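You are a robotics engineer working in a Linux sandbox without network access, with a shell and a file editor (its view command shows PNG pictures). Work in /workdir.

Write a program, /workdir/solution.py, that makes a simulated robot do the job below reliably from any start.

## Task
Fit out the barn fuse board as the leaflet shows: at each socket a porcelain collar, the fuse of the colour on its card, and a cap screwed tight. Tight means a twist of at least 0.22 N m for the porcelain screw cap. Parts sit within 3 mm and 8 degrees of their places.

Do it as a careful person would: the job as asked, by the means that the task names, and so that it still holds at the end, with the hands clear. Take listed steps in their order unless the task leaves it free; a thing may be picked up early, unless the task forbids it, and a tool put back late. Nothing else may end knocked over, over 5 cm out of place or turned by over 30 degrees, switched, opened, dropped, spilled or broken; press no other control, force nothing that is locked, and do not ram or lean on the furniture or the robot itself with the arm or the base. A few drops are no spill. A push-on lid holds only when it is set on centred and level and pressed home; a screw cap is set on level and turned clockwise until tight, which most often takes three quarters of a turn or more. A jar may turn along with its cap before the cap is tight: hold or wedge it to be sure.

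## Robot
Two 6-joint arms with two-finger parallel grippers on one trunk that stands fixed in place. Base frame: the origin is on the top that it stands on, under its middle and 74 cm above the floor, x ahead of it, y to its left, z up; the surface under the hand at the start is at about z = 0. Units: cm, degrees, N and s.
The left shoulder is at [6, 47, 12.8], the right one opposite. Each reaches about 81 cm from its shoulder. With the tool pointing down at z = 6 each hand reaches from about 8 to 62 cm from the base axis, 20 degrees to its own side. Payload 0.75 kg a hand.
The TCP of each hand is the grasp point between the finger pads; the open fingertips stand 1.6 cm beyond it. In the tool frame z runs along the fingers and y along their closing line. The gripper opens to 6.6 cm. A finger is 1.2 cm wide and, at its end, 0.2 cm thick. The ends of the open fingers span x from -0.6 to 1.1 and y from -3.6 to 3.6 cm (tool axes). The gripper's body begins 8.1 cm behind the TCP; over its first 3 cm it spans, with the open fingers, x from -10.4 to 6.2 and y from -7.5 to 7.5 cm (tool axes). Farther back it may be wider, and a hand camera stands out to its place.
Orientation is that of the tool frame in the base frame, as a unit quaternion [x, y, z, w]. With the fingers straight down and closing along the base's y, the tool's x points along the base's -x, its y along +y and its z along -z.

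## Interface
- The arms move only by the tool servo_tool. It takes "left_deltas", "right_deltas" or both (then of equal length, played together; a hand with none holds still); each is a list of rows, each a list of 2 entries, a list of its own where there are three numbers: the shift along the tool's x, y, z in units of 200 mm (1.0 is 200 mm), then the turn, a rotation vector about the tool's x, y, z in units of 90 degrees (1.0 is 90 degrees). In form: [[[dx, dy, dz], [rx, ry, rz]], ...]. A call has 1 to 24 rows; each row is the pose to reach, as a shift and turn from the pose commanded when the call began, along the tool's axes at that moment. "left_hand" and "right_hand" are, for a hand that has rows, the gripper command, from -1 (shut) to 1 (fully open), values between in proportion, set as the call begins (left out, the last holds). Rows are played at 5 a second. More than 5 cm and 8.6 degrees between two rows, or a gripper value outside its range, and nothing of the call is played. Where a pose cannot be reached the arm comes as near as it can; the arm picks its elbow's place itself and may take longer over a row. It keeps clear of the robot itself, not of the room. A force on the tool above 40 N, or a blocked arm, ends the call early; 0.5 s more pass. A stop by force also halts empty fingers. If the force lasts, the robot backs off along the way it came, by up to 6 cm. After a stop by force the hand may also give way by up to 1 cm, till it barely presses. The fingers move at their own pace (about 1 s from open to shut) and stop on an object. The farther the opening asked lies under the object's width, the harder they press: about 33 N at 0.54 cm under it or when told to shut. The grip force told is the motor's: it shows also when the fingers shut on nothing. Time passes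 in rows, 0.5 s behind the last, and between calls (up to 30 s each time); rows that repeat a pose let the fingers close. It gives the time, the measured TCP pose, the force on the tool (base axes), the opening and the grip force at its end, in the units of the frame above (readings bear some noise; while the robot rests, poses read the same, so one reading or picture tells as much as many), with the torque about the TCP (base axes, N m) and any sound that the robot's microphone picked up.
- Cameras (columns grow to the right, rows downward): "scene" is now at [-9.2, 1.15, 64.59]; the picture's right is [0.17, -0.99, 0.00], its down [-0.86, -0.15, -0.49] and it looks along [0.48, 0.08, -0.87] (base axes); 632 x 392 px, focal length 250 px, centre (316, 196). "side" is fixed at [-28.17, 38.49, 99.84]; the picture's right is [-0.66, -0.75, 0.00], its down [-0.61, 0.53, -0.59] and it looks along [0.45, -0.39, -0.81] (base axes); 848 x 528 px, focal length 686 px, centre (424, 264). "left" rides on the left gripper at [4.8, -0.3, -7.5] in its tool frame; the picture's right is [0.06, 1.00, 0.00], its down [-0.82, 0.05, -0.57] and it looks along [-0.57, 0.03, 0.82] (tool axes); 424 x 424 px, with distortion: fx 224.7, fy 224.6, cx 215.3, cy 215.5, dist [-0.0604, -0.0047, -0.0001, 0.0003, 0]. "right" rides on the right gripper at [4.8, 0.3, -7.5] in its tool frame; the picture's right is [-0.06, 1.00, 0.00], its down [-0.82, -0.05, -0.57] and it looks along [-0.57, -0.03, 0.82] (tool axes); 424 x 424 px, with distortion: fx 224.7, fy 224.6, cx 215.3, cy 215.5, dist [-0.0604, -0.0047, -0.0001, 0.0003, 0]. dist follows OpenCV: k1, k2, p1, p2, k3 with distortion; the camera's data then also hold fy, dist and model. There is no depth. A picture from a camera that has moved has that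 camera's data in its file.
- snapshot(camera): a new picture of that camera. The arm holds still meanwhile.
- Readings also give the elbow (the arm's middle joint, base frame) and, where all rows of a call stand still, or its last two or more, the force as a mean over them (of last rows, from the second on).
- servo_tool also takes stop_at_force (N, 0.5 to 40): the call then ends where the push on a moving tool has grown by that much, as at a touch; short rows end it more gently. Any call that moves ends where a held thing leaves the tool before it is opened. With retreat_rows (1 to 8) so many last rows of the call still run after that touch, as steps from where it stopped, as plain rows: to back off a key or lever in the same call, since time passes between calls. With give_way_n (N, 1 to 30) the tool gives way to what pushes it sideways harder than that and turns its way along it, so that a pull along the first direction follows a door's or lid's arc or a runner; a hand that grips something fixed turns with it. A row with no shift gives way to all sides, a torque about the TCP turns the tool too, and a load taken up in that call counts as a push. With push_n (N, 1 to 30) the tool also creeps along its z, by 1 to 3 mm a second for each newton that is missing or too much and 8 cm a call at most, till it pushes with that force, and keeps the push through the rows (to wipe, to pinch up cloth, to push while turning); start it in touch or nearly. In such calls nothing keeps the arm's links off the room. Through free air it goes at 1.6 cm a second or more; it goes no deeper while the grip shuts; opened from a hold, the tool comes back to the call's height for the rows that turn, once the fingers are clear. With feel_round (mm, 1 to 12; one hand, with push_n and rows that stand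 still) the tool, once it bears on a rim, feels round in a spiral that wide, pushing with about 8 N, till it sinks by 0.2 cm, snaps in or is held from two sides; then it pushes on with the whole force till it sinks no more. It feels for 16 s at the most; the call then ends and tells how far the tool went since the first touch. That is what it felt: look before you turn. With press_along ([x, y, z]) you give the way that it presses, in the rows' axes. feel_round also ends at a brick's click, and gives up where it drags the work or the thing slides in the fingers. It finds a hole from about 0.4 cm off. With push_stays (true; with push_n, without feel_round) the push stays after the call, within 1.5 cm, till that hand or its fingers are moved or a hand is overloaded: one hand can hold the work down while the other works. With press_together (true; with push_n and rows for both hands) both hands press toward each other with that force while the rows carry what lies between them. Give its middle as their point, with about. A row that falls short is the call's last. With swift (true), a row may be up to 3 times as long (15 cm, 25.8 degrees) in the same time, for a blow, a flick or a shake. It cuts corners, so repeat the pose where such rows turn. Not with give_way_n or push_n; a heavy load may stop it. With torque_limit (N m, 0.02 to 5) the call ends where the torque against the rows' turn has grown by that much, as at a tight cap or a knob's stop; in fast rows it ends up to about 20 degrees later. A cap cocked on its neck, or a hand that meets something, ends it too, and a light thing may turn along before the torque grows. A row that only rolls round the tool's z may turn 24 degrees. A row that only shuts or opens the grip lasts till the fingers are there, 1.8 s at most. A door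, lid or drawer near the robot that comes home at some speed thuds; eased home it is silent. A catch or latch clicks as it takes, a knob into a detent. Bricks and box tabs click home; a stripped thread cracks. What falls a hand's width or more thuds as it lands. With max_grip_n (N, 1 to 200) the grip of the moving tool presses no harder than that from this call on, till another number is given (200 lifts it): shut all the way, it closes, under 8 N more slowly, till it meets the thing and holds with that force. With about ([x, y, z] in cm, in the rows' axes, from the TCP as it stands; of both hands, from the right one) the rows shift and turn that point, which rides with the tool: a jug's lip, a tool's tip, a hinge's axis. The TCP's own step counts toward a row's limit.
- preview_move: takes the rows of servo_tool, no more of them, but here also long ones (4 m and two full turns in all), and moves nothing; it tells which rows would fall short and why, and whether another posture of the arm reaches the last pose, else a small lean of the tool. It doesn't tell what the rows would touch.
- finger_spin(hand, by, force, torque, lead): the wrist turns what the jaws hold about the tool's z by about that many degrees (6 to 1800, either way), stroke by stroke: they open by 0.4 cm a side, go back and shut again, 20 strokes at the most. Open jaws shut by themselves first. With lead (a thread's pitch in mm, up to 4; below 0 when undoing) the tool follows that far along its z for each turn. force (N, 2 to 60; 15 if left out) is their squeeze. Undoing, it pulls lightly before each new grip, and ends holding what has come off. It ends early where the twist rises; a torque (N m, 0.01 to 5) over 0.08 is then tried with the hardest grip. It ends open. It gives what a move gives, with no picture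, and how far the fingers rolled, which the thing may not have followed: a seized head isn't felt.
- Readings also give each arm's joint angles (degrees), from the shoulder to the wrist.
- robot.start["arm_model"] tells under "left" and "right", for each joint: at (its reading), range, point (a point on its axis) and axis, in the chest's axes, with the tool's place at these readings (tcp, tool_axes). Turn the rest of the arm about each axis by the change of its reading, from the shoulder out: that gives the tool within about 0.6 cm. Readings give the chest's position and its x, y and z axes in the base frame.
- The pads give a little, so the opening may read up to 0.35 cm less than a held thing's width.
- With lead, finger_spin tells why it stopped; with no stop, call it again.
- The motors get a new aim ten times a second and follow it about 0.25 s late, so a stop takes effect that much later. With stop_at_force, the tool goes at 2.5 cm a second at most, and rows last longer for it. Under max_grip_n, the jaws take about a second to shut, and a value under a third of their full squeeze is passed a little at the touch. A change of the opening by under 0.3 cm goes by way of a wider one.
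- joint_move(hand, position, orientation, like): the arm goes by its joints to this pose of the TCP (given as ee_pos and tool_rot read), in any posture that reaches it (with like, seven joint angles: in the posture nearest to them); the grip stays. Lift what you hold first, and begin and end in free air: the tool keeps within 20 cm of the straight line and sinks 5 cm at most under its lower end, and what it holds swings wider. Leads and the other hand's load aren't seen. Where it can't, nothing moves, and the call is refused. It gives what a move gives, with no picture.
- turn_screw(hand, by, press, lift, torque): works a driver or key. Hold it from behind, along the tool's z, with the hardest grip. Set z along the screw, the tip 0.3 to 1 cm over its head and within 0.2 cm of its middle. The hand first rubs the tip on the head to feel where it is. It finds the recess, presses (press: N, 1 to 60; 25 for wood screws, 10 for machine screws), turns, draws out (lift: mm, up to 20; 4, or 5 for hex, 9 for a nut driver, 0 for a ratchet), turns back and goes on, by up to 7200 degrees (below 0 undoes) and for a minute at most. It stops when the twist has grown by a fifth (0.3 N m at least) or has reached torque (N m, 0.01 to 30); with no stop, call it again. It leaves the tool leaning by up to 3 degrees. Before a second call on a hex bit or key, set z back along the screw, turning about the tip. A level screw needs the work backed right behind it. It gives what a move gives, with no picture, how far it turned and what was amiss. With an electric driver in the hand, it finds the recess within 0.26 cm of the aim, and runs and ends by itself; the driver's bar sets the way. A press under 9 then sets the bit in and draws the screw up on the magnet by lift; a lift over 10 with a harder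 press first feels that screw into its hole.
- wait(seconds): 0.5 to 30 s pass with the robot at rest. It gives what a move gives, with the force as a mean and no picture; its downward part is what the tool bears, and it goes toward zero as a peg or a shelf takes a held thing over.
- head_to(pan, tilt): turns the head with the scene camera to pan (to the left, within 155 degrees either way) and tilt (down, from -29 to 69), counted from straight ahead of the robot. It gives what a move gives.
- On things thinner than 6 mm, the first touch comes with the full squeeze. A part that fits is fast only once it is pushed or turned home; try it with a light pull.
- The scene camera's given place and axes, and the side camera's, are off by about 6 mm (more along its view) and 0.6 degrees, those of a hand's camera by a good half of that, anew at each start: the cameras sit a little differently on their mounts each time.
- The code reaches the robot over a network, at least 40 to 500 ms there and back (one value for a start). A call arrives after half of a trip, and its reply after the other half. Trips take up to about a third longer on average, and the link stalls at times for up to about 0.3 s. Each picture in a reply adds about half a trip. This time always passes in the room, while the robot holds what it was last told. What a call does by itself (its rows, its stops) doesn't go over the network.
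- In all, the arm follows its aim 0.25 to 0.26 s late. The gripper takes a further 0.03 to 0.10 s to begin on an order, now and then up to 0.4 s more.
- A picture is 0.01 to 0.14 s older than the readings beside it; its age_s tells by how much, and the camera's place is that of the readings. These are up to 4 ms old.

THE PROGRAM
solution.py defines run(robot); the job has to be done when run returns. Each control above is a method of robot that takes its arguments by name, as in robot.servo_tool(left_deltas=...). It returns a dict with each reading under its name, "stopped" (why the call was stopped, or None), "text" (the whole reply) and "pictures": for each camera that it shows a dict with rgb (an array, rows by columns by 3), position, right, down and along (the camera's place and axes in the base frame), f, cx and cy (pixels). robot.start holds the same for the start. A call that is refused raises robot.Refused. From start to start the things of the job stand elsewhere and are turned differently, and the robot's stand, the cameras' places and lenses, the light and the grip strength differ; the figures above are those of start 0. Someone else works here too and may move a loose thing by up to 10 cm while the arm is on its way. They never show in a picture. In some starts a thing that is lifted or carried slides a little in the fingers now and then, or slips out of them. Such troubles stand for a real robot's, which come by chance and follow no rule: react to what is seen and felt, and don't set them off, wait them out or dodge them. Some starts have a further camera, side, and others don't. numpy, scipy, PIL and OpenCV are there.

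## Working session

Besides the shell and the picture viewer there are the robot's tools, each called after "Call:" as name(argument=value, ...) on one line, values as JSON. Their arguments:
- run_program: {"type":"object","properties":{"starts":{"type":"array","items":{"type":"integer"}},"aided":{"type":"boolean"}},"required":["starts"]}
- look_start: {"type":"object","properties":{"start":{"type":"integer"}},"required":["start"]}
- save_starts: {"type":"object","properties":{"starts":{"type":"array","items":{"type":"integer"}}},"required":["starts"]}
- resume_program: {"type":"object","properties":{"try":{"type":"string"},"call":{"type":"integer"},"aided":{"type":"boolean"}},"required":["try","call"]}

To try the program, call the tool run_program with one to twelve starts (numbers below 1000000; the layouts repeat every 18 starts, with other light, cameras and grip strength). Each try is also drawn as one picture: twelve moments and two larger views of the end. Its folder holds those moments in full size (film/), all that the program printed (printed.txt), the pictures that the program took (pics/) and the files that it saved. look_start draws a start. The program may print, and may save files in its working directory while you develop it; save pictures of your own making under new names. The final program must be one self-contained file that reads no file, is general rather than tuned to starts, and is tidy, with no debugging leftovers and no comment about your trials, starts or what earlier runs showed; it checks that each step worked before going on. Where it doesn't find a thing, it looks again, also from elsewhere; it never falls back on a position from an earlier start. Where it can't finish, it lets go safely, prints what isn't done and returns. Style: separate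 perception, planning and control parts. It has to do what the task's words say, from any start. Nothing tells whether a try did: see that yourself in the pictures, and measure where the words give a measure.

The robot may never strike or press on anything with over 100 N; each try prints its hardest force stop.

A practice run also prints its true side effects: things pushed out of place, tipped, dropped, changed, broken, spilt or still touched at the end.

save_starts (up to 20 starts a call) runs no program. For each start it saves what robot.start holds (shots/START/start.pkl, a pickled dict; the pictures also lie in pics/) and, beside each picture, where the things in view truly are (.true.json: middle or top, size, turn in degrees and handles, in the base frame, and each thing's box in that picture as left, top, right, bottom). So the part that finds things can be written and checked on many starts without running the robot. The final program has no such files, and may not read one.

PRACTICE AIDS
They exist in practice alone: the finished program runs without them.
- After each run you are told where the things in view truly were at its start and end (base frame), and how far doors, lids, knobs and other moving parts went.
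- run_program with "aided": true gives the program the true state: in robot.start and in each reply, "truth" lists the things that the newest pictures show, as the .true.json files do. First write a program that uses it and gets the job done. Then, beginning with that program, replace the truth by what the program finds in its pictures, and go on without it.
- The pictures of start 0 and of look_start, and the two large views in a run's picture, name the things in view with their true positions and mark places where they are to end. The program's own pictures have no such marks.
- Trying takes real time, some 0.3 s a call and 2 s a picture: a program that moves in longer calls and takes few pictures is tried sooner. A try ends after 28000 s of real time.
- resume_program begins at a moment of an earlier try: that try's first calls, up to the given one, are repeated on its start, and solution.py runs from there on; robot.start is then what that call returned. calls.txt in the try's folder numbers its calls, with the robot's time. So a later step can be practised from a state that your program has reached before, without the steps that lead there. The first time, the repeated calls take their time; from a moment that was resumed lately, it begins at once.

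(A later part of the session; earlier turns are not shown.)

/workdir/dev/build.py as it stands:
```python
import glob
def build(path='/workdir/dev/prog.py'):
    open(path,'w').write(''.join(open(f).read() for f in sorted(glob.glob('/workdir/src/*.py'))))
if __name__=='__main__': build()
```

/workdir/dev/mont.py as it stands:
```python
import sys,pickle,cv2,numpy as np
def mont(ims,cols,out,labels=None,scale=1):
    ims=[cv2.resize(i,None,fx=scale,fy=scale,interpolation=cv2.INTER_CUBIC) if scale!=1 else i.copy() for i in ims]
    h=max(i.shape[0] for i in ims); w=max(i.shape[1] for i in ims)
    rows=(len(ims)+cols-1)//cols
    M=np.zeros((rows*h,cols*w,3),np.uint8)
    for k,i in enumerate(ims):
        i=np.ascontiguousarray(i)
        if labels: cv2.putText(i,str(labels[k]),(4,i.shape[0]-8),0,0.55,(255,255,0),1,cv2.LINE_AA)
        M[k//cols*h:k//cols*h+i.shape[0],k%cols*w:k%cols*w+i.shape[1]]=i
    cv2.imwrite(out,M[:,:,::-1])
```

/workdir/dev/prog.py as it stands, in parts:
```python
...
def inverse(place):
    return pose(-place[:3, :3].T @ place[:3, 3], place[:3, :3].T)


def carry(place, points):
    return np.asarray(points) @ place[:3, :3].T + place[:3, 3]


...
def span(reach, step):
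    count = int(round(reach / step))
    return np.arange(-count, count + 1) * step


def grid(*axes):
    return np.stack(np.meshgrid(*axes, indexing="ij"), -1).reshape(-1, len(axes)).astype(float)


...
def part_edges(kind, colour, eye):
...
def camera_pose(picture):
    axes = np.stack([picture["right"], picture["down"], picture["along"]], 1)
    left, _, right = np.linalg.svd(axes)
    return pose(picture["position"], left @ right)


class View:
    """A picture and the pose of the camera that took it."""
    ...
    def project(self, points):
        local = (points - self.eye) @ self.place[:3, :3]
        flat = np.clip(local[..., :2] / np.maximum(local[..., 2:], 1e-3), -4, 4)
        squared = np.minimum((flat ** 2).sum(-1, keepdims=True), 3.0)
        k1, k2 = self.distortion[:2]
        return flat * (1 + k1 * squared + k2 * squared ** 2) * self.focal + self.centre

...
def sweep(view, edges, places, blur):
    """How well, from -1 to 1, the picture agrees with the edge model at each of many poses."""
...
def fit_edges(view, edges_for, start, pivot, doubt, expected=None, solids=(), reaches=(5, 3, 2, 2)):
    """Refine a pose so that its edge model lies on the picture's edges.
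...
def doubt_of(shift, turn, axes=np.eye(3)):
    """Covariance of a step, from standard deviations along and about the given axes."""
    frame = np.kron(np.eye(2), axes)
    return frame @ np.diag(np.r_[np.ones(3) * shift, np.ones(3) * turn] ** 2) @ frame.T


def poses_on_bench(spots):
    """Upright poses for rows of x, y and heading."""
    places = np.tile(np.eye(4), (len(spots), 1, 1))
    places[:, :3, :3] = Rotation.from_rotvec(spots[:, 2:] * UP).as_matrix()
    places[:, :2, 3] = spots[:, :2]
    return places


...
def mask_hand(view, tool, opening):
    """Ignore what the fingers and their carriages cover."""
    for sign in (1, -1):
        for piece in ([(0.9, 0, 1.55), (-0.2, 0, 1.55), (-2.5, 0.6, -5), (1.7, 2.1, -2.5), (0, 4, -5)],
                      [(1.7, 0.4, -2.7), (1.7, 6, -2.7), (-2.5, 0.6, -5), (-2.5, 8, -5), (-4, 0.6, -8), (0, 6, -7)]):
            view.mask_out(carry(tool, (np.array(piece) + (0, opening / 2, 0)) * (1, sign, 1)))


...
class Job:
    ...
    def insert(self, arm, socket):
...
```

View /workdir/v/a.png

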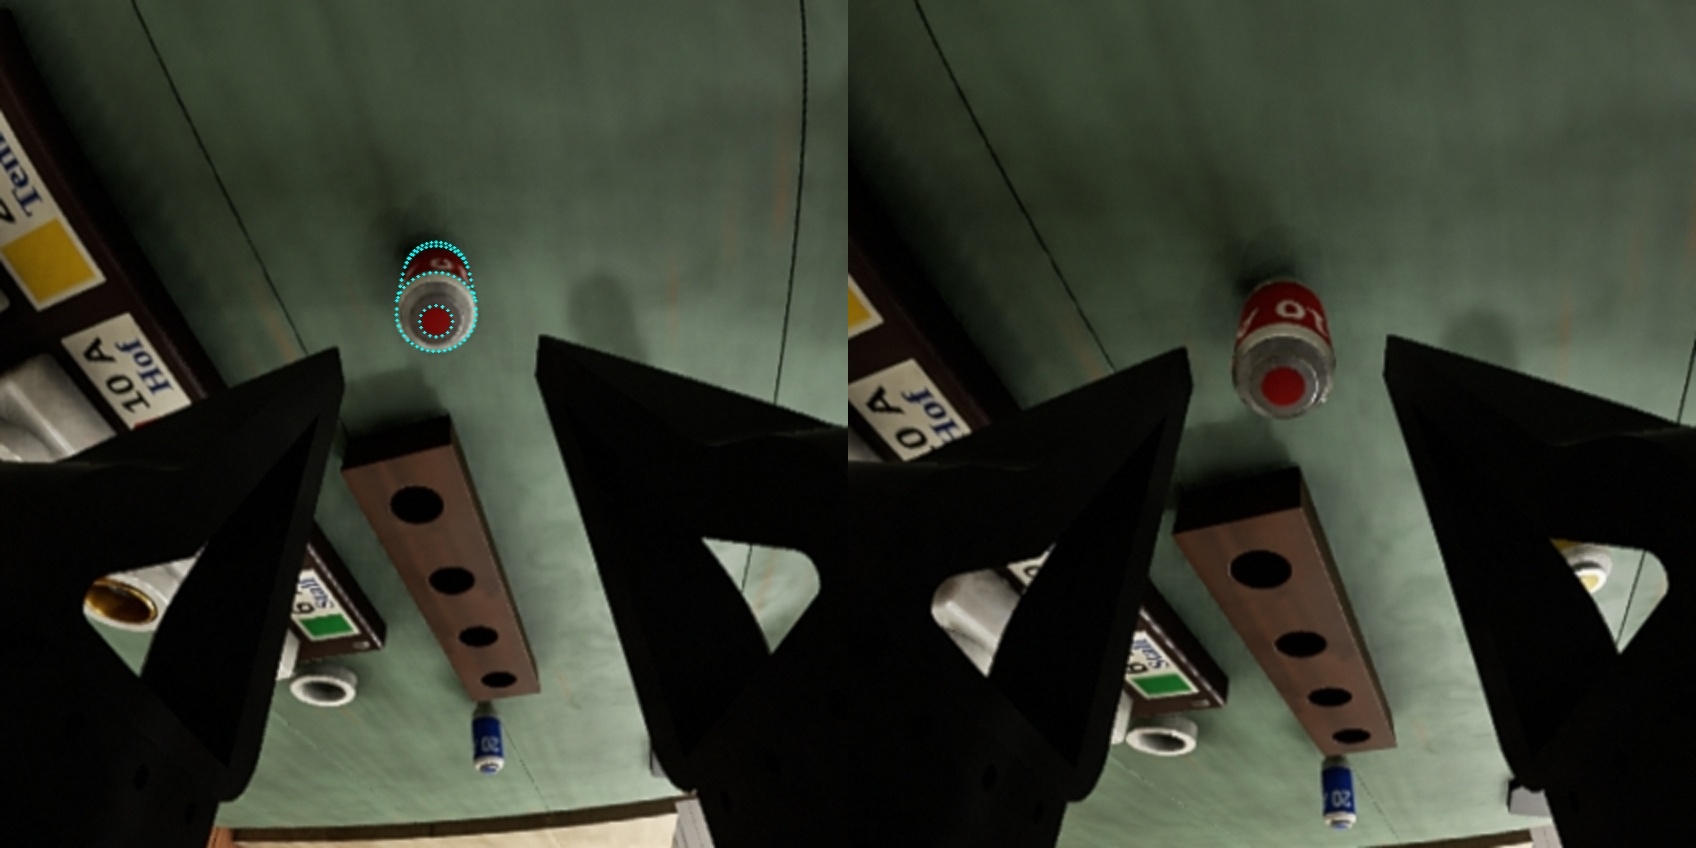

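```bash
cd /workdir && tail -14 runs/008_start0/calls.txt | cut -c1-200; tail -22 runs/008_start0/log.txt | cut -c1-200; tail -12 runs/008_start5/calls.txt | cut -c1-150
```

```text
213 354.5 s servo_tool
214 356.2 s servo_tool
215 357.5 s servo_tool
216 358.8 s servo_tool
217 360.1 s servo_tool
218 362.0 s servo_tool
219 362.2 s snapshot
220 363.6 s servo_tool
221 365.7 s servo_tool
222 365.9 s snapshot
223 367.8 s servo_tool
224 367.9 s snapshot
225 373.6 s servo_tool
226 375.5 s servo_tool
[211 352s]   move r 0.20 to [25.   1.5 11.1] err [-0.14  0.01 -0.13] dq [-0.18 -0.25  0.17  0.1  -0.29 -0.01] eq [ 0.12  0.24 -0.17  0.08  0.28  0.08]
[212 353s]   move r 0.19 to [25.   1.5 11.1] err [ 0.01 -0.01 -0.11] dq [-0.12 -0.24  0.17 -0.08 -0.28 -0.08] eq [ 0.01  0.18 -0.1  -0.05  0.11 -0.02]
[213 354s]   move r 0.39 to [25.   1.5 10.6] err [0.03 0.02 0.1 ] dq [-0.01 -0.07  0.86  0.05 -0.98  0.02] eq [ 0.    0.06 -0.3  -0.07  0.26 -0.01]
[213 354s] PRINT    down 7.1 [0.04 0.01 7.2 ] [3.2, 7.7, 1.6]
[214 356s]   move r 0.60 to [25.   1.5 10.1] err [ 0.02 -0.06 -0.24] dq [-0.    0.08  1.02  0.07 -1.12  0.02] eq [-0.02 -0.11  0.65 -0.06 -0.6  -0.06]
[214 356s] PRINT    down 6.6 [ 0.02 -0.07  6.36] [1.8, 5.0, 2.1]
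[215 358s]   move r 0.27 to [25.   1.5  9.6] err [ 0.04 -0.03 -0.12] dq [ 0.02  0.26  0.05  0.06 -0.25  0.06] eq [-0.03 -0.23  0.62 -0.06 -0.66  0.33]
[215 358s] PRINT    down 6.1 [ 0.05 -0.02  5.98] [0.8, 2.7, 1.3]
[216 359s]   move r 0.39 to [25.   1.5  9.1] err [-0.01  0.01 -0.11] dq [ 0.03  0.39  0.05  0.06 -0.18 -0.33] eq [-0.01 -0.08  0.36  0.08 -0.43 -0.1 ]
[216 359s] PRINT    down 5.6 [-0.01  0.01  5.49] [-2.4, -6.8, -0.7]
[217 360s]   move r 0.39 to [25.   1.5  8.6] err [-0.12 -0.    0.26] dq [ 0.01  0.26  0.29 -0.08 -0.4   0.1 ] eq [ 0.08 -0.39  0.19  0.11 -0.02 -0.  ]
[217 360s] PRINT    down 5.1 [-0.12  0.01  5.36] [-2.9, -5.5, 6.4]
[218 362s]   move r 0.77 to [25.   1.5  8.1] err [-0.12 -0.01  0.75] dq [-0.09  0.59  0.43 -0.11 -0.8   0.  ] eq [ 0.12 -0.58 -0.43 -0.    0.81  0.02]
[218 362s] PRINT    down 4.6 [-0.11  0.    5.35] [-1.6, 0.7, 14.4]
[219 362s] fit see_held sup 0.94 n 45 [ 0.04 -0.   -0.09] [-0.2 -0.2 -0. ]
[219 362s] fit see_board sup 0.97 n 273 [ 0.   -0.02 -0.01] [ 0.  -0.3 -0. ]
[219 362s] PRINT    in at [-0.09 -0.01  5.29]
[220 364s]   move r 0.03 to [24.9  1.4  8.9] err [ 0.01  0.03 -0.02] dq [-0.   -0.01 -0.04 -0.    0.06 -0.  ] eq [-0.01 -0.02  0.08  0.05 -0.18 -0.07]
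[221 366s] grip 4.7 -> 4.67 0.0
[223 368s]   move r 2.65 to [24.8  1.4 11.5] err [ 0.04  0.01 -0.22] dq [ 0.   -0.75 -3.78 -0.    4.54 -0.02] eq [ 0.02  0.57 -0.56 -0.14  0.52  0.23]
[226 376s]   move r 49.15 to [ 27.3 -46.5  21.9] err [-0.11  0.35  0.42] dq [-68.96 -64.37  60.2    1.96   2.15 -53.52] eq [ 0.27 -1.55  0.33  0.71 -0.73 -0.03]
[226 376s] state [25.    5.19  0.01] [(array([-0.19, -0.09,  0.47,  0.85, -0.1 , -1.99, -0.2 , -0.34]), array([ 0.11,  0.17, -0.4 ])), (array([-0.1 , -0.07,  0.21,  1.5 , -1.11,  0.03, -0.15, -0.7 ]),
199 321.4 s servo_tool
200 323.0 s servo_tool
201 324.7 s servo_tool
202 326.4 s servo_tool
203 326.5 s snapshot
204 327.9 s servo_tool
205 329.5 s servo_tool
206 329.7 s snapshot
207 331.4 s servo_tool
208 331.6 s snapshot
209 337.2 s servo_tool
210 338.2 s servo_tool
```

```bash
cd /workdir && grep -n "grip 4.7" runs/008_start*/log.txt | cut -c1-100; cat > solution.py <<'E'
import numpy as np, cv2
def show(tag,r,side='right'):
    print(tag,r.get('stopped'),[l for l in r['text'].split('\n') if not l.startswith(('left_','right_','chest','head'))],r[side+'_ee_pos'],r[side+'_joint angles'],r[side+'_contact_force'],r[side+'_ft_torque'],r[side+'_opening'],[k for k in r if not k.startswith(('left','right'))] if tag=='first' else '')
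def pic(robot,n):
    r=robot.snapshot(camera='right');cv2.imwrite(f'p{n}.png',r['pictures']['right']['rgb'][:,:,::-1])
    print([ (t['name'],t['centre'],t.get('turn')) for t in r.get('truth',[]) if 'cap' in t['name'] and t['centre'][2]>4])
def run(robot):
    show('start',robot.start);pic(robot,0)
    r=robot.finger_spin(hand='right',by=120,force=15,torque=0.35,lead=2);show('first',r);pic(robot,1)
    for k in range(3):
        r=robot.finger_spin(hand='right',by=720,force=15,torque=0.35,lead=2);show('spin',r);pic(robot,2+k)
E
```

```text
runs/008_start0/log.txt:281:[221 366s] grip 4.7 -> 4.67 0.0
runs/008_start5/log.txt:255:[205 330s] grip 4.7 -> 4.73 0.0
runs/008_start8/log.txt:278:[219 338s] grip 4.7 -> 4.77 0.1
```

Call:
resume_program(try="008_start0", call=220, aided=true)

```text
start 0: the program ran to its end; ended at 581 s after 9 calls; force stops 0; side effects: fb cap1 is still touched; picture: runs/009_start0/film.png
truly, at the start (base frame, cm): porcelain collar middle [22.1, 27.5, 0.6], turned 155.0 degrees; green fuse cartridge middle [29.3, 35.2, 2.5], turned -118.0 degrees; porcelain collar middle [29.4, 48.4, 0.6], turned -122.0 degrees; blue fuse cartridge middle [6.2, 15.4, 2.5], turned 2.0 degrees; porcelain collar middle [34.4, 25.3, 0.6], turned -100.0 degrees; red fuse cartridge middle [29.2, -13.0, 2.5], turned 155.0 degrees; porcelain collar middle [47.6, 31.0, 0.6], turned 138.0 degrees; yellow fuse cartridge middle [12.7, -1.3, 2.5], turned -42.0 degrees; porcelain screw cap middle [16.3, -18.1, 1.7], turned -143.0 degrees; porcelain screw cap middle [8.7, -26.5, 1.7], turned -92.0 degrees; porcelain screw cap middle [24.0, -20.0, 1.7], turned 73.0 degrees; porcelain screw cap middle [16.6, -34.0, 1.7], turned 83.0 degrees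; fuse block middle [11.5, 18.0, 1.1], turned -90.0 degrees
truly, at the end (base frame, cm): porcelain collar middle [25.0, 8.7, 4.8], turned 171.0 degrees; green fuse cartridge middle [29.3, 35.2, 2.5], turned -118.0 degrees; porcelain collar middle [25.0, 1.3, 4.8], turned -167.0 degrees; blue fuse cartridge middle [25.0, 8.6, 4.7], turned 17.0 degrees; porcelain collar middle [34.4, 25.3, 0.6], turned -100.0 degrees; red fuse cartridge middle [24.9, 1.3, 4.7], turned 82.0 degrees; porcelain collar middle [47.6, 31.0, 0.6], turned 138.0 degrees; yellow fuse cartridge middle [12.7, -1.3, 2.5], turned -42.0 degrees; porcelain screw cap middle [16.3, -18.1, 1.7], turned -143.0 degrees; porcelain screw cap middle [25.0, 1.3, 6.2], turned 97.0 degrees; porcelain screw cap middle [24.0, -20.0, 1.7], turned 73.0 degrees; porcelain screw cap middle [16.6, -34.0, 1.7], turned 83.0 degrees; fuse block middle [11.5, 18.0, 1.1], turned -90.0 degrees; fuse board leaflet middle [49.5, -1.6, 13.3], turned -80.0 degrees
start None ['clock: 363.6', "right joints allow a turn about the tool's z of: [120.0, -220.0]"] [25.18, 1.03, 8.95] [68.9, 36.4, 0.0, 62.2, -1.8, 82.9, 53.3] [3.1, 8.1, 7.0] [-0.2, 0.13, 0.02] 3.46 
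[('porcelain screw cap', [25.0, 1.3, 7.0], None)]
first None ['clock: 398.6', 'fingers rolled: 120.0', 'strokes: 5'] [25.32, 1.12, 9.24] [68.9, 37.5, 0.0, 59.8, -1.9, 85.4, 116.3] [-0.2, 1.6, -0.7] [0.18, -0.1, 0.01] 5.39 ['stopped', 'text', 'clock', 'chest position', 'chest axes', 'head pan, tilt', 'fingers rolled', 'strokes', 'truth', 'pictures']
[('porcelain screw cap', [25.0, 1.3, 6.9], None)]
spin None ['clock: 460.9', 'fingers rolled: 275.0', 'strokes: 7'] [25.29, 1.39, 9.53] [68.9, 37.8, 0.0, 58.6, -1.6, 85.9, 143.2] [1.6, 1.9, -0.2] [0.03, 0.04, 0.05] 5.42 
[('porcelain screw cap', [25.0, 1.3, 6.6], None)]
spin None ['clock: 534.4', 'fingers rolled: 237.0', 'strokes: 6'] [25.37, 1.33, 9.11] [68.7, 38.1, 0.0, 59.0, -1.5, 85.5, 150.0] [1.1, 1.5, 0.9] [-0.24, 0.07, 0.02] 6.58 
[('porcelain screw cap', [25.0, 1.3, 6.4], None)]
spin the arm has no room for the strokes ['clock: 580.2', 'fingers rolled: 222.0', 'strokes: 5', 'stopped: the arm has no room for the strokes'] [25.34, 1.03, 8.98] [68.5, 37.8, 0.0, 59.7, -1.2, 85.5, 153.0] [1.3, 2.7, 2.9] [-0.19, 0.24, 0.03] 3.29 
[('porcelain screw cap', [25.0, 1.3, 6.2], None)]
```

```bash
cd /workdir && cat > solution.py <<'E'
import numpy as np, cv2
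F=open('log.txt','w')
def show(tag,r,side='right'):
    print(tag,r['clock'],r.get('stopped'),[l for l in r['text'].split('\n') if not l.startswith(('left_','right','chest','head','clock'))],r[side+'_ee_pos'],r[side+'_joint angles'][6],r[side+'_contact_force'],r[side+'_ft_torque'],r[side+'_opening'],file=F,flush=True)
def pic(robot,n):
    r=robot.snapshot(camera='right');cv2.imwrite(f'p{n}.png',r['pictures']['right']['rgb'][:,:,::-1])
    print([ {k:v for k,v in t.items() if k not in('name','box','size')} for t in r.get('truth',[]) if 'cap' in t['name'] and t['centre'][2]>4],file=F)
def roll(robot,a,step,lead=0.36,**k):
    n=int(np.ceil(abs(a)/step));rows=[[[0,0,lead*a*i/n/360/20],[0,0,a*i/n/90]] for i in range(1,n+1)]
    return robot.servo_tool(right_deltas=rows,**k)
def grip(robot,c): return robot.servo_tool(right_deltas=[[[0,0,0],[0,0,0]]]*6,right_hand=c)
def run(robot):
    r=robot.start;show('start',r);pic(robot,0)
    for k in range(30):
        left=168-r['right_joint angles'][6]
        if left<10:
            show('open',grip(robot,0.4));show('back',roll(robot,-330,22,0));r=grip(robot,-1);show('shut',r);continue
        r=roll(robot,min(left,110),6,torque_limit=0.2);show('roll',r);pic(robot,k+1)
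        if r['stopped']: break
    for k in range(25):
        r=roll(robot,1 if k<15 else 3,1,0);show('tiny',r)
        if k%5==4: pic(robot,40+k)
E
```

```text
(no output)
```

Call:
resume_program(try="008_start0", call=220, aided=true)

```text
start 0: the program ran to its end; ended at 469 s after 60 calls; force stops 0; side effects: fb cap1 is still touched; picture: runs/010_start0/film.png
truly, at the start (base frame, cm): porcelain collar middle [22.1, 27.5, 0.6], turned 155.0 degrees; green fuse cartridge middle [29.3, 35.2, 2.5], turned -118.0 degrees; porcelain collar middle [29.4, 48.4, 0.6], turned -122.0 degrees; blue fuse cartridge middle [6.2, 15.4, 2.5], turned 2.0 degrees; porcelain collar middle [34.4, 25.3, 0.6], turned -100.0 degrees; red fuse cartridge middle [29.2, -13.0, 2.5], turned 155.0 degrees; porcelain collar middle [47.6, 31.0, 0.6], turned 138.0 degrees; yellow fuse cartridge middle [12.7, -1.3, 2.5], turned -42.0 degrees; porcelain screw cap middle [16.3, -18.1, 1.7], turned -143.0 degrees; porcelain screw cap middle [8.7, -26.5, 1.7], turned -92.0 degrees; porcelain screw cap middle [24.0, -20.0, 1.7], turned 73.0 degrees; porcelain screw cap middle [16.6, -34.0, 1.7], turned 83.0 degrees; fuse block middle [11.5, 18.0, 1.1], turned -90.0 degrees
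truly, at the end (base frame, cm): porcelain collar middle [25.0, 8.7, 4.8], turned 171.0 degrees; green fuse cartridge middle [29.3, 35.2, 2.5], turned -118.0 degrees; porcelain collar middle [25.0, 1.3, 4.8], turned -167.0 degrees; blue fuse cartridge middle [25.0, 8.6, 4.7], turned 17.0 degrees; porcelain collar middle [34.4, 25.3, 0.6], turned -100.0 degrees; red fuse cartridge middle [24.9, 1.3, 4.7], turned 80.0 degrees; porcelain collar middle [47.6, 31.0, 0.6], turned 138.0 degrees; yellow fuse cartridge middle [12.7, -1.3, 2.5], turned -42.0 degrees; porcelain screw cap middle [16.3, -18.1, 1.7], turned -143.0 degrees; porcelain screw cap middle [25.0, 1.3, 5.9], turned -168.0 degrees; porcelain screw cap middle [24.0, -20.0, 1.7], turned 73.0 degrees; porcelain screw cap middle [16.6, -34.0, 1.7], turned 83.0 degrees; fuse block middle [11.5, 18.0, 1.1], turned -90.0 degrees; fuse board leaflet middle [49.5, -1.6, 13.3], turned -80.0 degrees
```

```bash
cd /workdir && cat runs/010_start0/log.txt | cut -c1-260
```

```text
start 363.6 None [] [25.18, 1.03, 8.95] 53.3 [3.1, 8.1, 7.0] [-0.2, 0.13, 0.02] 3.46
[{'centre': [25.0, 1.3, 7.0], 'yaw': -153.0, 'tilt': 0, 'foot_top_z': [5.3, 8.8]}]
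roll 368.5 None [] [25.32, 1.26, 8.83] 163.0 [5.3, 12.4, 4.9] [-0.14, 0.43, 0.05] 3.46
[{'centre': [25.0, 1.3, 6.9], 'yaw': 97.0, 'tilt': 0, 'foot_top_z': [5.2, 8.6]}]
open 371.8 None [] [25.28, 1.24, 8.84] 163.2 [-1.8, -4.0, -1.0] [0.22, -0.03, -0.01] 4.68
back 375.4 None [] [25.14, 0.68, 8.38] -165.9 [-0.2, -2.8, -1.5] [0.05, -0.09, 0.03] 4.68
shut 377.7 None [] [25.04, 0.72, 8.37] -166.3 [-3.2, -5.3, 0.5] [0.26, -0.04, -0.03] 3.5
roll 383.8 None [] [25.03, 1.48, 8.25] -57.6 [3.5, 10.7, -2.1] [-0.14, 0.3, 0.15] 3.5
[{'centre': [25.0, 1.3, 6.8], 'yaw': -12.0, 'tilt': 0, 'foot_top_z': [5.1, 8.5]}]
roll 388.7 None [] [25.74, 1.2, 8.16] 53.3 [6.9, 14.0, 0.1] [0.29, -0.09, 0.03] 3.46
[{'centre': [25.0, 1.3, 6.7], 'yaw': -127.0, 'tilt': 0, 'foot_top_z': [4.9, 8.4]}]
roll 393.5 None [] [25.3, 0.7, 8.04] 163.1 [-0.3, -1.8, 0.2] [0.36, 0.33, 0.05] 3.46
[{'centre': [25.0, 1.3, 6.6], 'yaw': 124.0, 'tilt': 0, 'foot_top_z': [4.8, 8.3]}]
open 395.9 None [] [25.31, 0.69, 8.04] 163.5 [-0.7, -0.9, -0.8] [0.22, -0.04, 0.03] 4.67
back 399.6 None [] [25.32, 0.65, 7.96] -166.1 [-0.8, -1.4, -0.1] [-0.01, 0.06, 0.0] 4.67
shut 401.7 None [] [25.1, 0.8, 7.98] -166.2 [-3.2, -6.2, 0.1] [0.22, 0.0, -0.03] 3.45
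roll 408.2 None [] [25.08, 1.38, 7.84] -57.4 [4.0, 13.2, -0.1] [-0.21, 0.09, 0.09] 3.45
[{'centre': [25.0, 1.3, 6.5], 'yaw': 14.0, 'tilt': 0, 'foot_top_z': [4.7, 8.2]}]
roll 412.9 None [] [25.52, 1.15, 7.71] 53.1 [0.5, 0.9, -2.2] [0.61, -0.28, 0.09] 3.41
[{'centre': [25.0, 1.3, 6.3], 'yaw': -102.0, 'tilt': 0, 'foot_top_z': [4.6, 8.1]}]
roll 417.8 None [] [25.31, 0.88, 7.6] 163.1 [2.5, 6.1, -0.4] [0.28, 0.36, 0.07] 3.4
[{'centre': [25.0, 1.3, 6.2], 'yaw': 147.0, 'tilt': 0, 'foot_top_z': [4.5, 8.0]}]
open 420.2 None [] [25.3, 0.69, 7.63] 163.7 [-0.8, -1.2, -1.1] [0.24, -0.05, 0.0] 4.6
back 423.9 None [] [25.34, 0.68, 7.61] -165.9 [1.4, 2.8, 1.0] [-0.17, 0.13, -0.03] 4.6
shut 426.0 None [] [25.11, 0.79, 7.58] -166.2 [-1.4, -5.0, -0.3] [0.41, 0.07, 0.05] 3.42
roll 431.7 None [] [25.09, 1.39, 7.46] -57.0 [5.6, 17.1, -0.1] [-0.25, 0.45, 0.08] 3.42
[{'centre': [25.0, 1.3, 6.1], 'yaw': 38.0, 'tilt': 0, 'foot_top_z': [4.4, 7.9]}]
roll 436.5 None [] [25.69, 1.17, 7.39] 53.3 [7.5, 15.3, -1.0] [0.01, -0.12, 0.01] 3.42
[{'centre': [25.0, 1.3, 6.0], 'yaw': -74.0, 'tilt': 0, 'foot_top_z': [4.3, 7.8]}]
roll 440.9 stopped in row 17 (right hand): the torque grew by the amount asked; the commanded pose is now the measured one ['stopped in row 17 (right hand): the torque grew by the amount asked; the commanded pose is now the measured one'] [25.41, 0.77, 7.28] 1
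[{'centre': [25.0, 1.3, 5.9], 'yaw': -163.0, 'tilt': 0, 'foot_top_z': [4.2, 7.7]}]
tiny 442.1 None [] [25.42, 0.77, 7.28] 142.3 [1.1, 5.6, 4.6] [-0.22, -0.13, -0.1] 3.42
tiny 443.0 None [] [25.42, 0.76, 7.28] 142.3 [3.9, 9.5, 6.6] [-0.42, 0.27, -0.04] 3.42
tiny 443.9 None [] [25.42, 0.77, 7.28] 142.3 [-3.0, -6.9, 0.4] [0.28, -0.02, 0.19] 3.42
tiny 444.8 None [] [25.42, 0.77, 7.28] 142.3 [1.6, 3.9, 2.1] [-0.25, 0.12, 0.27] 3.42
tiny 445.7 None [] [25.41, 0.77, 7.28] 142.4 [0.9, 2.3, 2.6] [-0.21, 0.08, 0.44] 3.42
[{'centre': [25.0, 1.3, 5.9], 'yaw': -163.0, 'tilt': 0, 'foot_top_z': [4.2, 7.7]}]
tiny 446.9 None [] [25.41, 0.76, 7.28] 142.9 [2.4, 1.7, 0.9] [-0.13, 0.11, 0.52] 3.42
tiny 447.8 None [] [25.41, 0.76, 7.28] 143.4 [3.6, 6.3, 2.2] [-0.19, 0.15, 0.64] 3.42
tiny 448.6 None [] [25.41, 0.76, 7.28] 143.9 [0.9, -1.2, 0.5] [0.06, 0.08, 0.65] 3.42
tiny 449.5 None [] [25.4, 0.76, 7.28] 144.5 [1.1, -1.2, -0.3] [0.04, 0.12, 0.78] 3.42
tiny 450.4 None [] [25.4, 0.76, 7.28] 145.2 [1.1, -2.4, 0.4] [0.04, 0.04, 0.8] 3.42
[{'centre': [25.0, 1.3, 5.9], 'yaw': -165.0, 'tilt': 0, 'foot_top_z': [4.2, 7.7]}]
tiny 451.6 None [] [25.39, 0.77, 7.28] 146.1 [3.3, 5.3, 1.2] [-0.19, 0.11, 0.85] 3.42
tiny 452.5 None [] [25.39, 0.77, 7.28] 146.8 [3.6, 6.1, 1.3] [-0.21, 0.14, 0.84] 3.42
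tiny 453.4 None [] [25.38, 0.78, 7.28] 147.8 [3.6, 6.1, 2.1] [-0.22, 0.06, 0.88] 3.42
tiny 454.3 None [] [25.37, 0.78, 7.28] 148.6 [4.2, 4.8, 0.6] [-0.21, 0.13, 0.94] 3.42
tiny 455.2 None [] [25.37, 0.78, 7.27] 149.3 [4.2, 5.7, 0.9] [-0.14, 0.16, 0.86] 3.42
[{'centre': [25.0, 1.3, 5.9], 'yaw': -168.0, 'tilt': 0, 'foot_top_z': [4.2, 7.7]}]
tiny 456.9 None [] [25.34, 0.79, 7.27] 153.6 [-0.5, -4.3, 0.1] [0.23, -0.09, 0.72] 3.45
tiny 458.2 None [] [25.32, 0.78, 7.27] 157.0 [2.0, 2.3, 1.3] [-0.09, 0.0, 0.67] 3.46
tiny 459.5 None [] [25.3, 0.79, 7.27] 160.7 [0.1, -3.9, -0.1] [0.04, -0.05, 0.57] 3.47
tiny 460.8 None [] [25.29, 0.78, 7.27] 164.4 [-1.5, -4.3, 0.2] [0.28, -0.09, 0.43] 3.5
tiny 462.1 None [] [25.29, 0.79, 7.29] 167.4 [0.9, 2.4, 0.5] [-0.12, 0.03, 0.46] 3.49
[{'centre': [25.0, 1.3, 5.9], 'yaw': -168.0, 'tilt': 0, 'foot_top_z': [4.2, 7.7]}]
tiny 463.7 None [] [25.27, 0.8, 7.29] 171.0 [0.0, 3.5, 0.6] [-0.13, 0.01, 0.35] 3.45
tiny 465.0 None [] [25.25, 0.76, 7.29] 173.1 [0.4, 0.9, 0.0] [-0.13, 0.0, 0.37] 3.41
tiny 466.1 None [] [25.25, 0.76, 7.3] 173.2 [-1.1, -3.0, 0.9] [0.07, -0.03, 0.36] 3.41
tiny 467.4 None [] [25.25, 0.76, 7.3] 173.5 [-3.9, -6.5, 0.1] [0.1, -0.57, 0.31] 3.41
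tiny 468.6 None [] [25.26, 0.77, 7.3] 173.6 [-5.1, -6.5, 0.4] [0.08, -0.71, 0.29] 3.41
[{'centre': [25.0, 1.3, 5.9], 'yaw': -168.0, 'tilt': 0, 'foot_top_z': [4.2, 7.7]}]
```

```bash
cd /workdir && cat > dev/dl.py <<'E'
import sys,pickle,numpy as np,cv2,importlib
sys.path.insert(0,'/workdir/dev')
import build;build.build()
import prog as P
from mont import mont
np.set_printoptions(precision=2,suppress=True,linewidth=200)
def load(run):
    return pickle.load(open(f'/workdir/runs/{run}/data.pkl','rb'))
def view(rec,mask=True):
    pic=dict(rec['pic']);pic['rgb']=cv2.imdecode(rec['png'],1)
    v=P.View(pic,rec['place'].copy());v.rgb=pic['rgb']
    if mask and rec.get('tool') is not None: P.mask_hand(v,rec['tool'],rec['opening'])
    return v
def draw(v,items,crop=None,s=3):
    im=cv2.resize(v.rgb,None,fx=s,fy=s,interpolation=cv2.INTER_CUBIC)
    for W,c in items:
        for u in v.project(W): cv2.circle(im,tuple(((u+.5)*s*8-4).astype(int)),8,c,-1,cv2.LINE_AA,3)
    if crop is not None:
        c=(v.project(np.array([crop[0]]))[0]*s).astype(int);h=crop[1]*s
        im=cv2.copyMakeBorder(im,h,h,h,h,0);c=np.clip(c,0,[im.shape[1]-2*h,im.shape[0]-2*h]);im=im[c[1]:c[1]+2*h,c[0]:c[0]+2*h]
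    return im
def pe(v,kind,colour,place): return P.carry(place,P.part_edges(kind,colour,P.carry(P.inverse(place),v.eye)).points)
E
python - <<'E'
import sys;sys.path.insert(0,'/workdir/dev')
from dl import *
D=load('008_start16')['data'];a,b=D[-2],D[-1]
pl=a['place']@a['fits'][0][1];print(pl[:3,3])
v=view(b);spots=pl[:2,3]+P.grid(*[P.span(0.9,0.18)]*2)
towards=v.eye[:2]-spots;places=P.poses_on_bench(np.c_[spots,np.arctan2(towards[:,1],towards[:,0])])
eye=np.array([max(np.median(np.linalg.norm(towards,axis=1)),5),0,v.eye[2]]);print(eye)
for bl in (1,2,3): print(P.sweep(v,P.part_edges('fuse','red',eye),places,bl).max())
f=P.fit_edges(v,lambda e:P.part_edges('fuse','red',e),pl,pl[:3,3],P.doubt_of((1,1,.12),.4*P.DEG),reaches=(5,3,2,2));print(f.support,f.place[:3,3])
ims=[draw(v,[(pe(v,'fuse','red',f.place),(0,255,255))],(pl[:3,3]+[0,0,3],60),4)]
for run in ('008_start0','008_start5','008_start8'):
    D=load(run)['data']
    for r in D:
        if r['held'] and r['held'][0]=='fuse' and r['caller']=='pick' and len(ims)<8:
            v=view(r);pl=v.place@r['fits'][0][1];print(run,r['held'][1],r['fits'][0][2:],(P.inverse(r['tool'])@pl)[:3,2:].T)
            ims.append(draw(v,[(pe(v,'fuse',r['held'][1],pl),(0,255,255))],(pl[:3,3]+[0,0,3],60),4))
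mont(ims,4,'v/a.png')
E
```

```text
[22.77 -4.34 -0.11]
[ 5.    0.   12.64]
0.2053180496859265
0.23278832153170592
0.2077689586446313
0.7572815533980582 [22.78 -4.34 -0.2 ]
008_start0 red (np.float64(1.0), 76) [[ 0.04 -0.04 -1.  ]
 [ 0.12  0.14  4.62]]
008_start0 blue (np.float64(0.9466666666666667), 71) [[ 0.03  0.02 -1.  ]
 [ 0.3  -0.12  4.84]]
008_start5 red (np.float64(0.8051948051948052), 62) [[ 0.04  0.01 -1.  ]
 [ 0.13 -0.03  4.5 ]]
008_start5 blue (np.float64(0.8133333333333334), 61) [[ 0.04  0.02 -1.  ]
 [ 0.21 -0.04  4.65]]
008_start8 red (np.float64(0.8266666666666667), 62) [[ 0.04 -0.04 -1.  ]
 [ 0.11  0.16  4.51]]
008_start8 blue (np.float64(0.8648648648648649), 64) [[ 0.03 -0.01 -1.  ]
 [ 0.3   0.06  4.66]]
```

View /workdir/v/a.png

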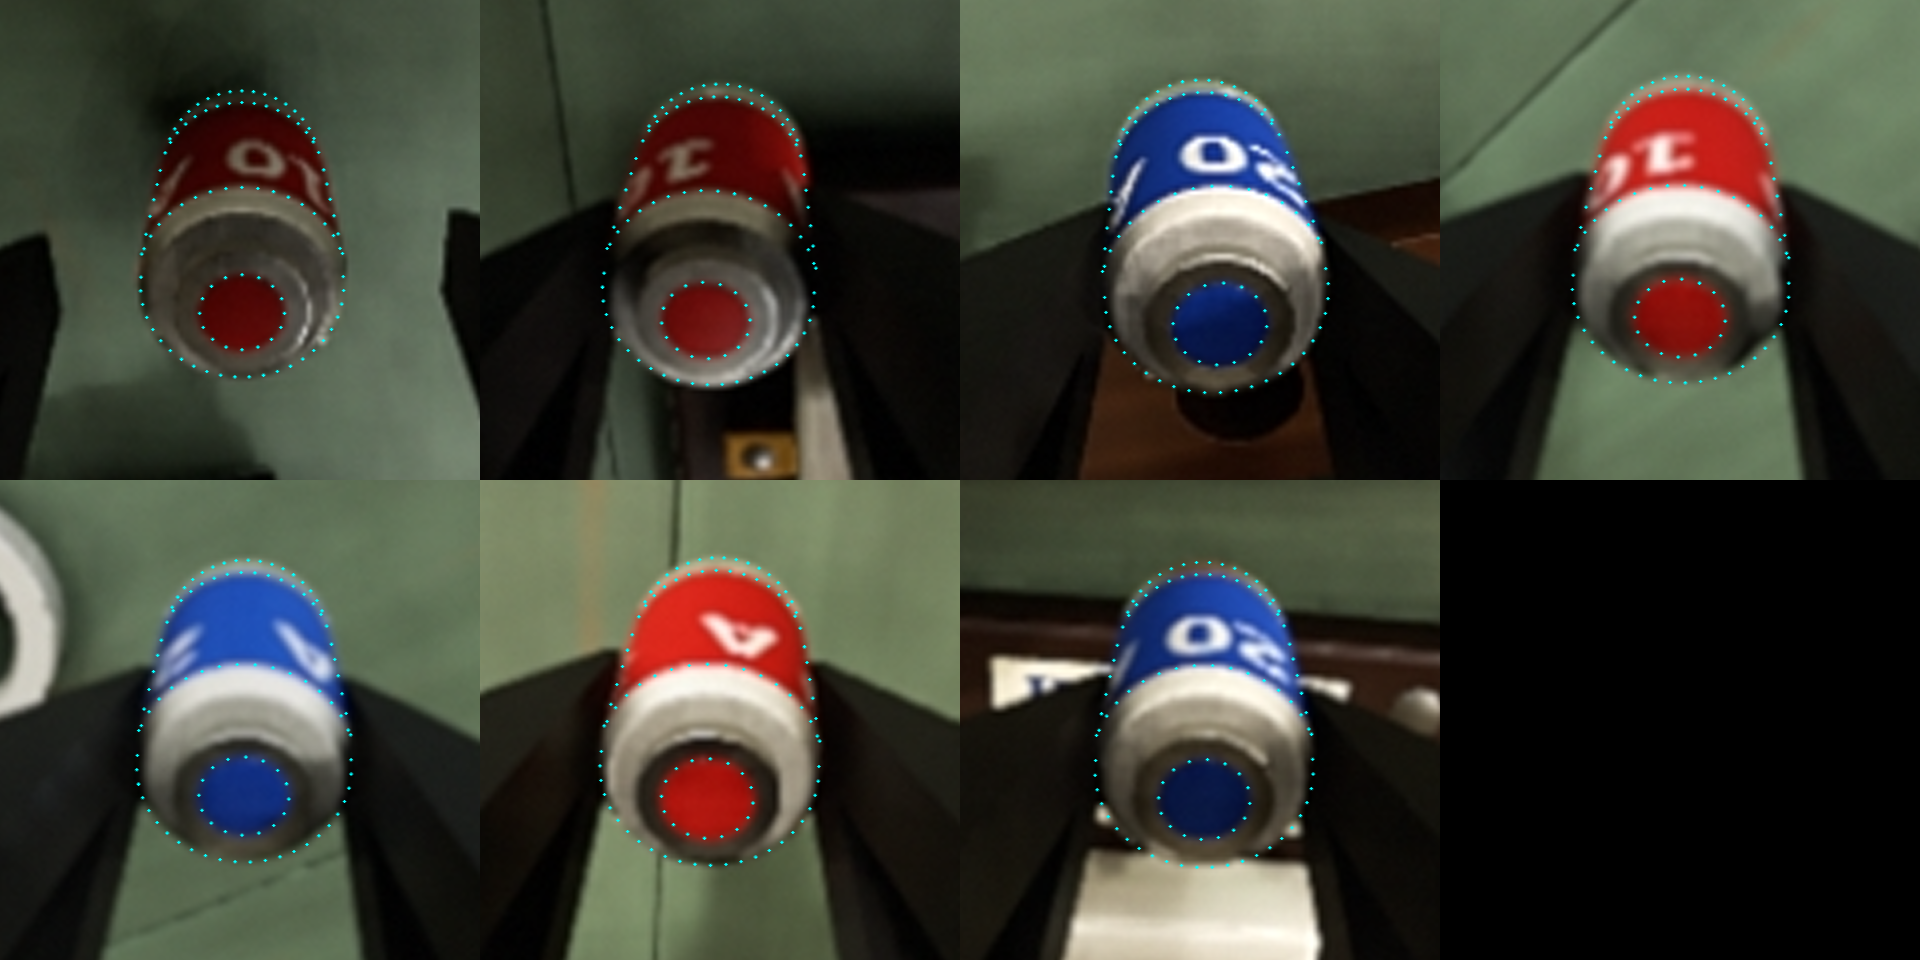

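```bash
cd /workdir && cat dev/t_scene.py | head -40; python - <<'E'
import sys;sys.path.insert(0,'/workdir/dev')
from dl import *
import json,glob
ims=[]
for s in range(18):
    st=pickle.load(open(f'shots/{s}/start.pkl','rb'));pic=st['pictures']['scene'];v=P.View(pic,P.camera_pose(pic));v.rgb=pic['rgb']
    T=json.load(open(glob.glob(f'shots/{s}/pics/*scene.true.json')[0]));T=T if isinstance(T,list) else T['things']
    for t in sorted(T,key=lambda t:t['name']):
        if 'cartridge' in t['name']:
            ims.append(draw(v,[],(np.array(t['centre']),14),5))
mont(ims,12,'v/a.png')
E
```

```text
import sys,pickle,json,time; sys.path.insert(0,'/workdir/dev')
import build; build.build()
from prog import *
np.set_printoptions(precision=2,suppress=True,linewidth=200)
pics=[(st,pickle.load(open(f'/workdir/runs/007_start{st}/scene.pkl','rb'))[1][0]) for st in (4,6,13,16)]+[(i,pickle.load(open(f'/workdir/shots/{i}/start.pkl','rb'))['pictures']['scene']) for i in (0,5,9,15)]
for st,p in pics:
    v=View(p,camera_pose(p));t=time.time();B,c=find_board(v);b=Bench(B,c,find_leaflet(v,B),find_block(v,B));b.loose=find_loose_parts(v,b)
    print(st,round(time.time()-t,1),[(str(p),*p.place[:2,3].round().astype(int).tolist()) for p in b.loose])
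    s=pickle.load(open(f'/workdir/shots/{st}/start.pkl','rb'));cal=Calibration({k:stated_mount(s,k) for k in SIDES});pl=Planner(b,cal)
    if st in (4,6,13,16):
      for kind,order in (('collar',(3,2,1,0)),('fuse',range(4)),('cap',range(4))):
        for so in order:
            t=time.time();ps=[p for p in b.loose if p.kind==kind and (kind!='fuse' or p.colour==c[so])];pp=[(x,p) for p in ps if (x:=pl.pick_for_socket(p,so))]
            if not ps: continue
            if pp: x,p=min(pp,key=lambda a:a[0].cost);r=''
            else: p=ps[0];x,r=pl.relay(p,so)
            print('   ',kind,so,x.side,round(x.cost,1),'pitch',round(np.degrees(angle_between(x.tool[:3,2],-UP))),r,round(time.time()-t,1));b.loose.remove(p);b.fitted[so][kind]=Part(kind,b.socket(so,SEAT[kind]))
```

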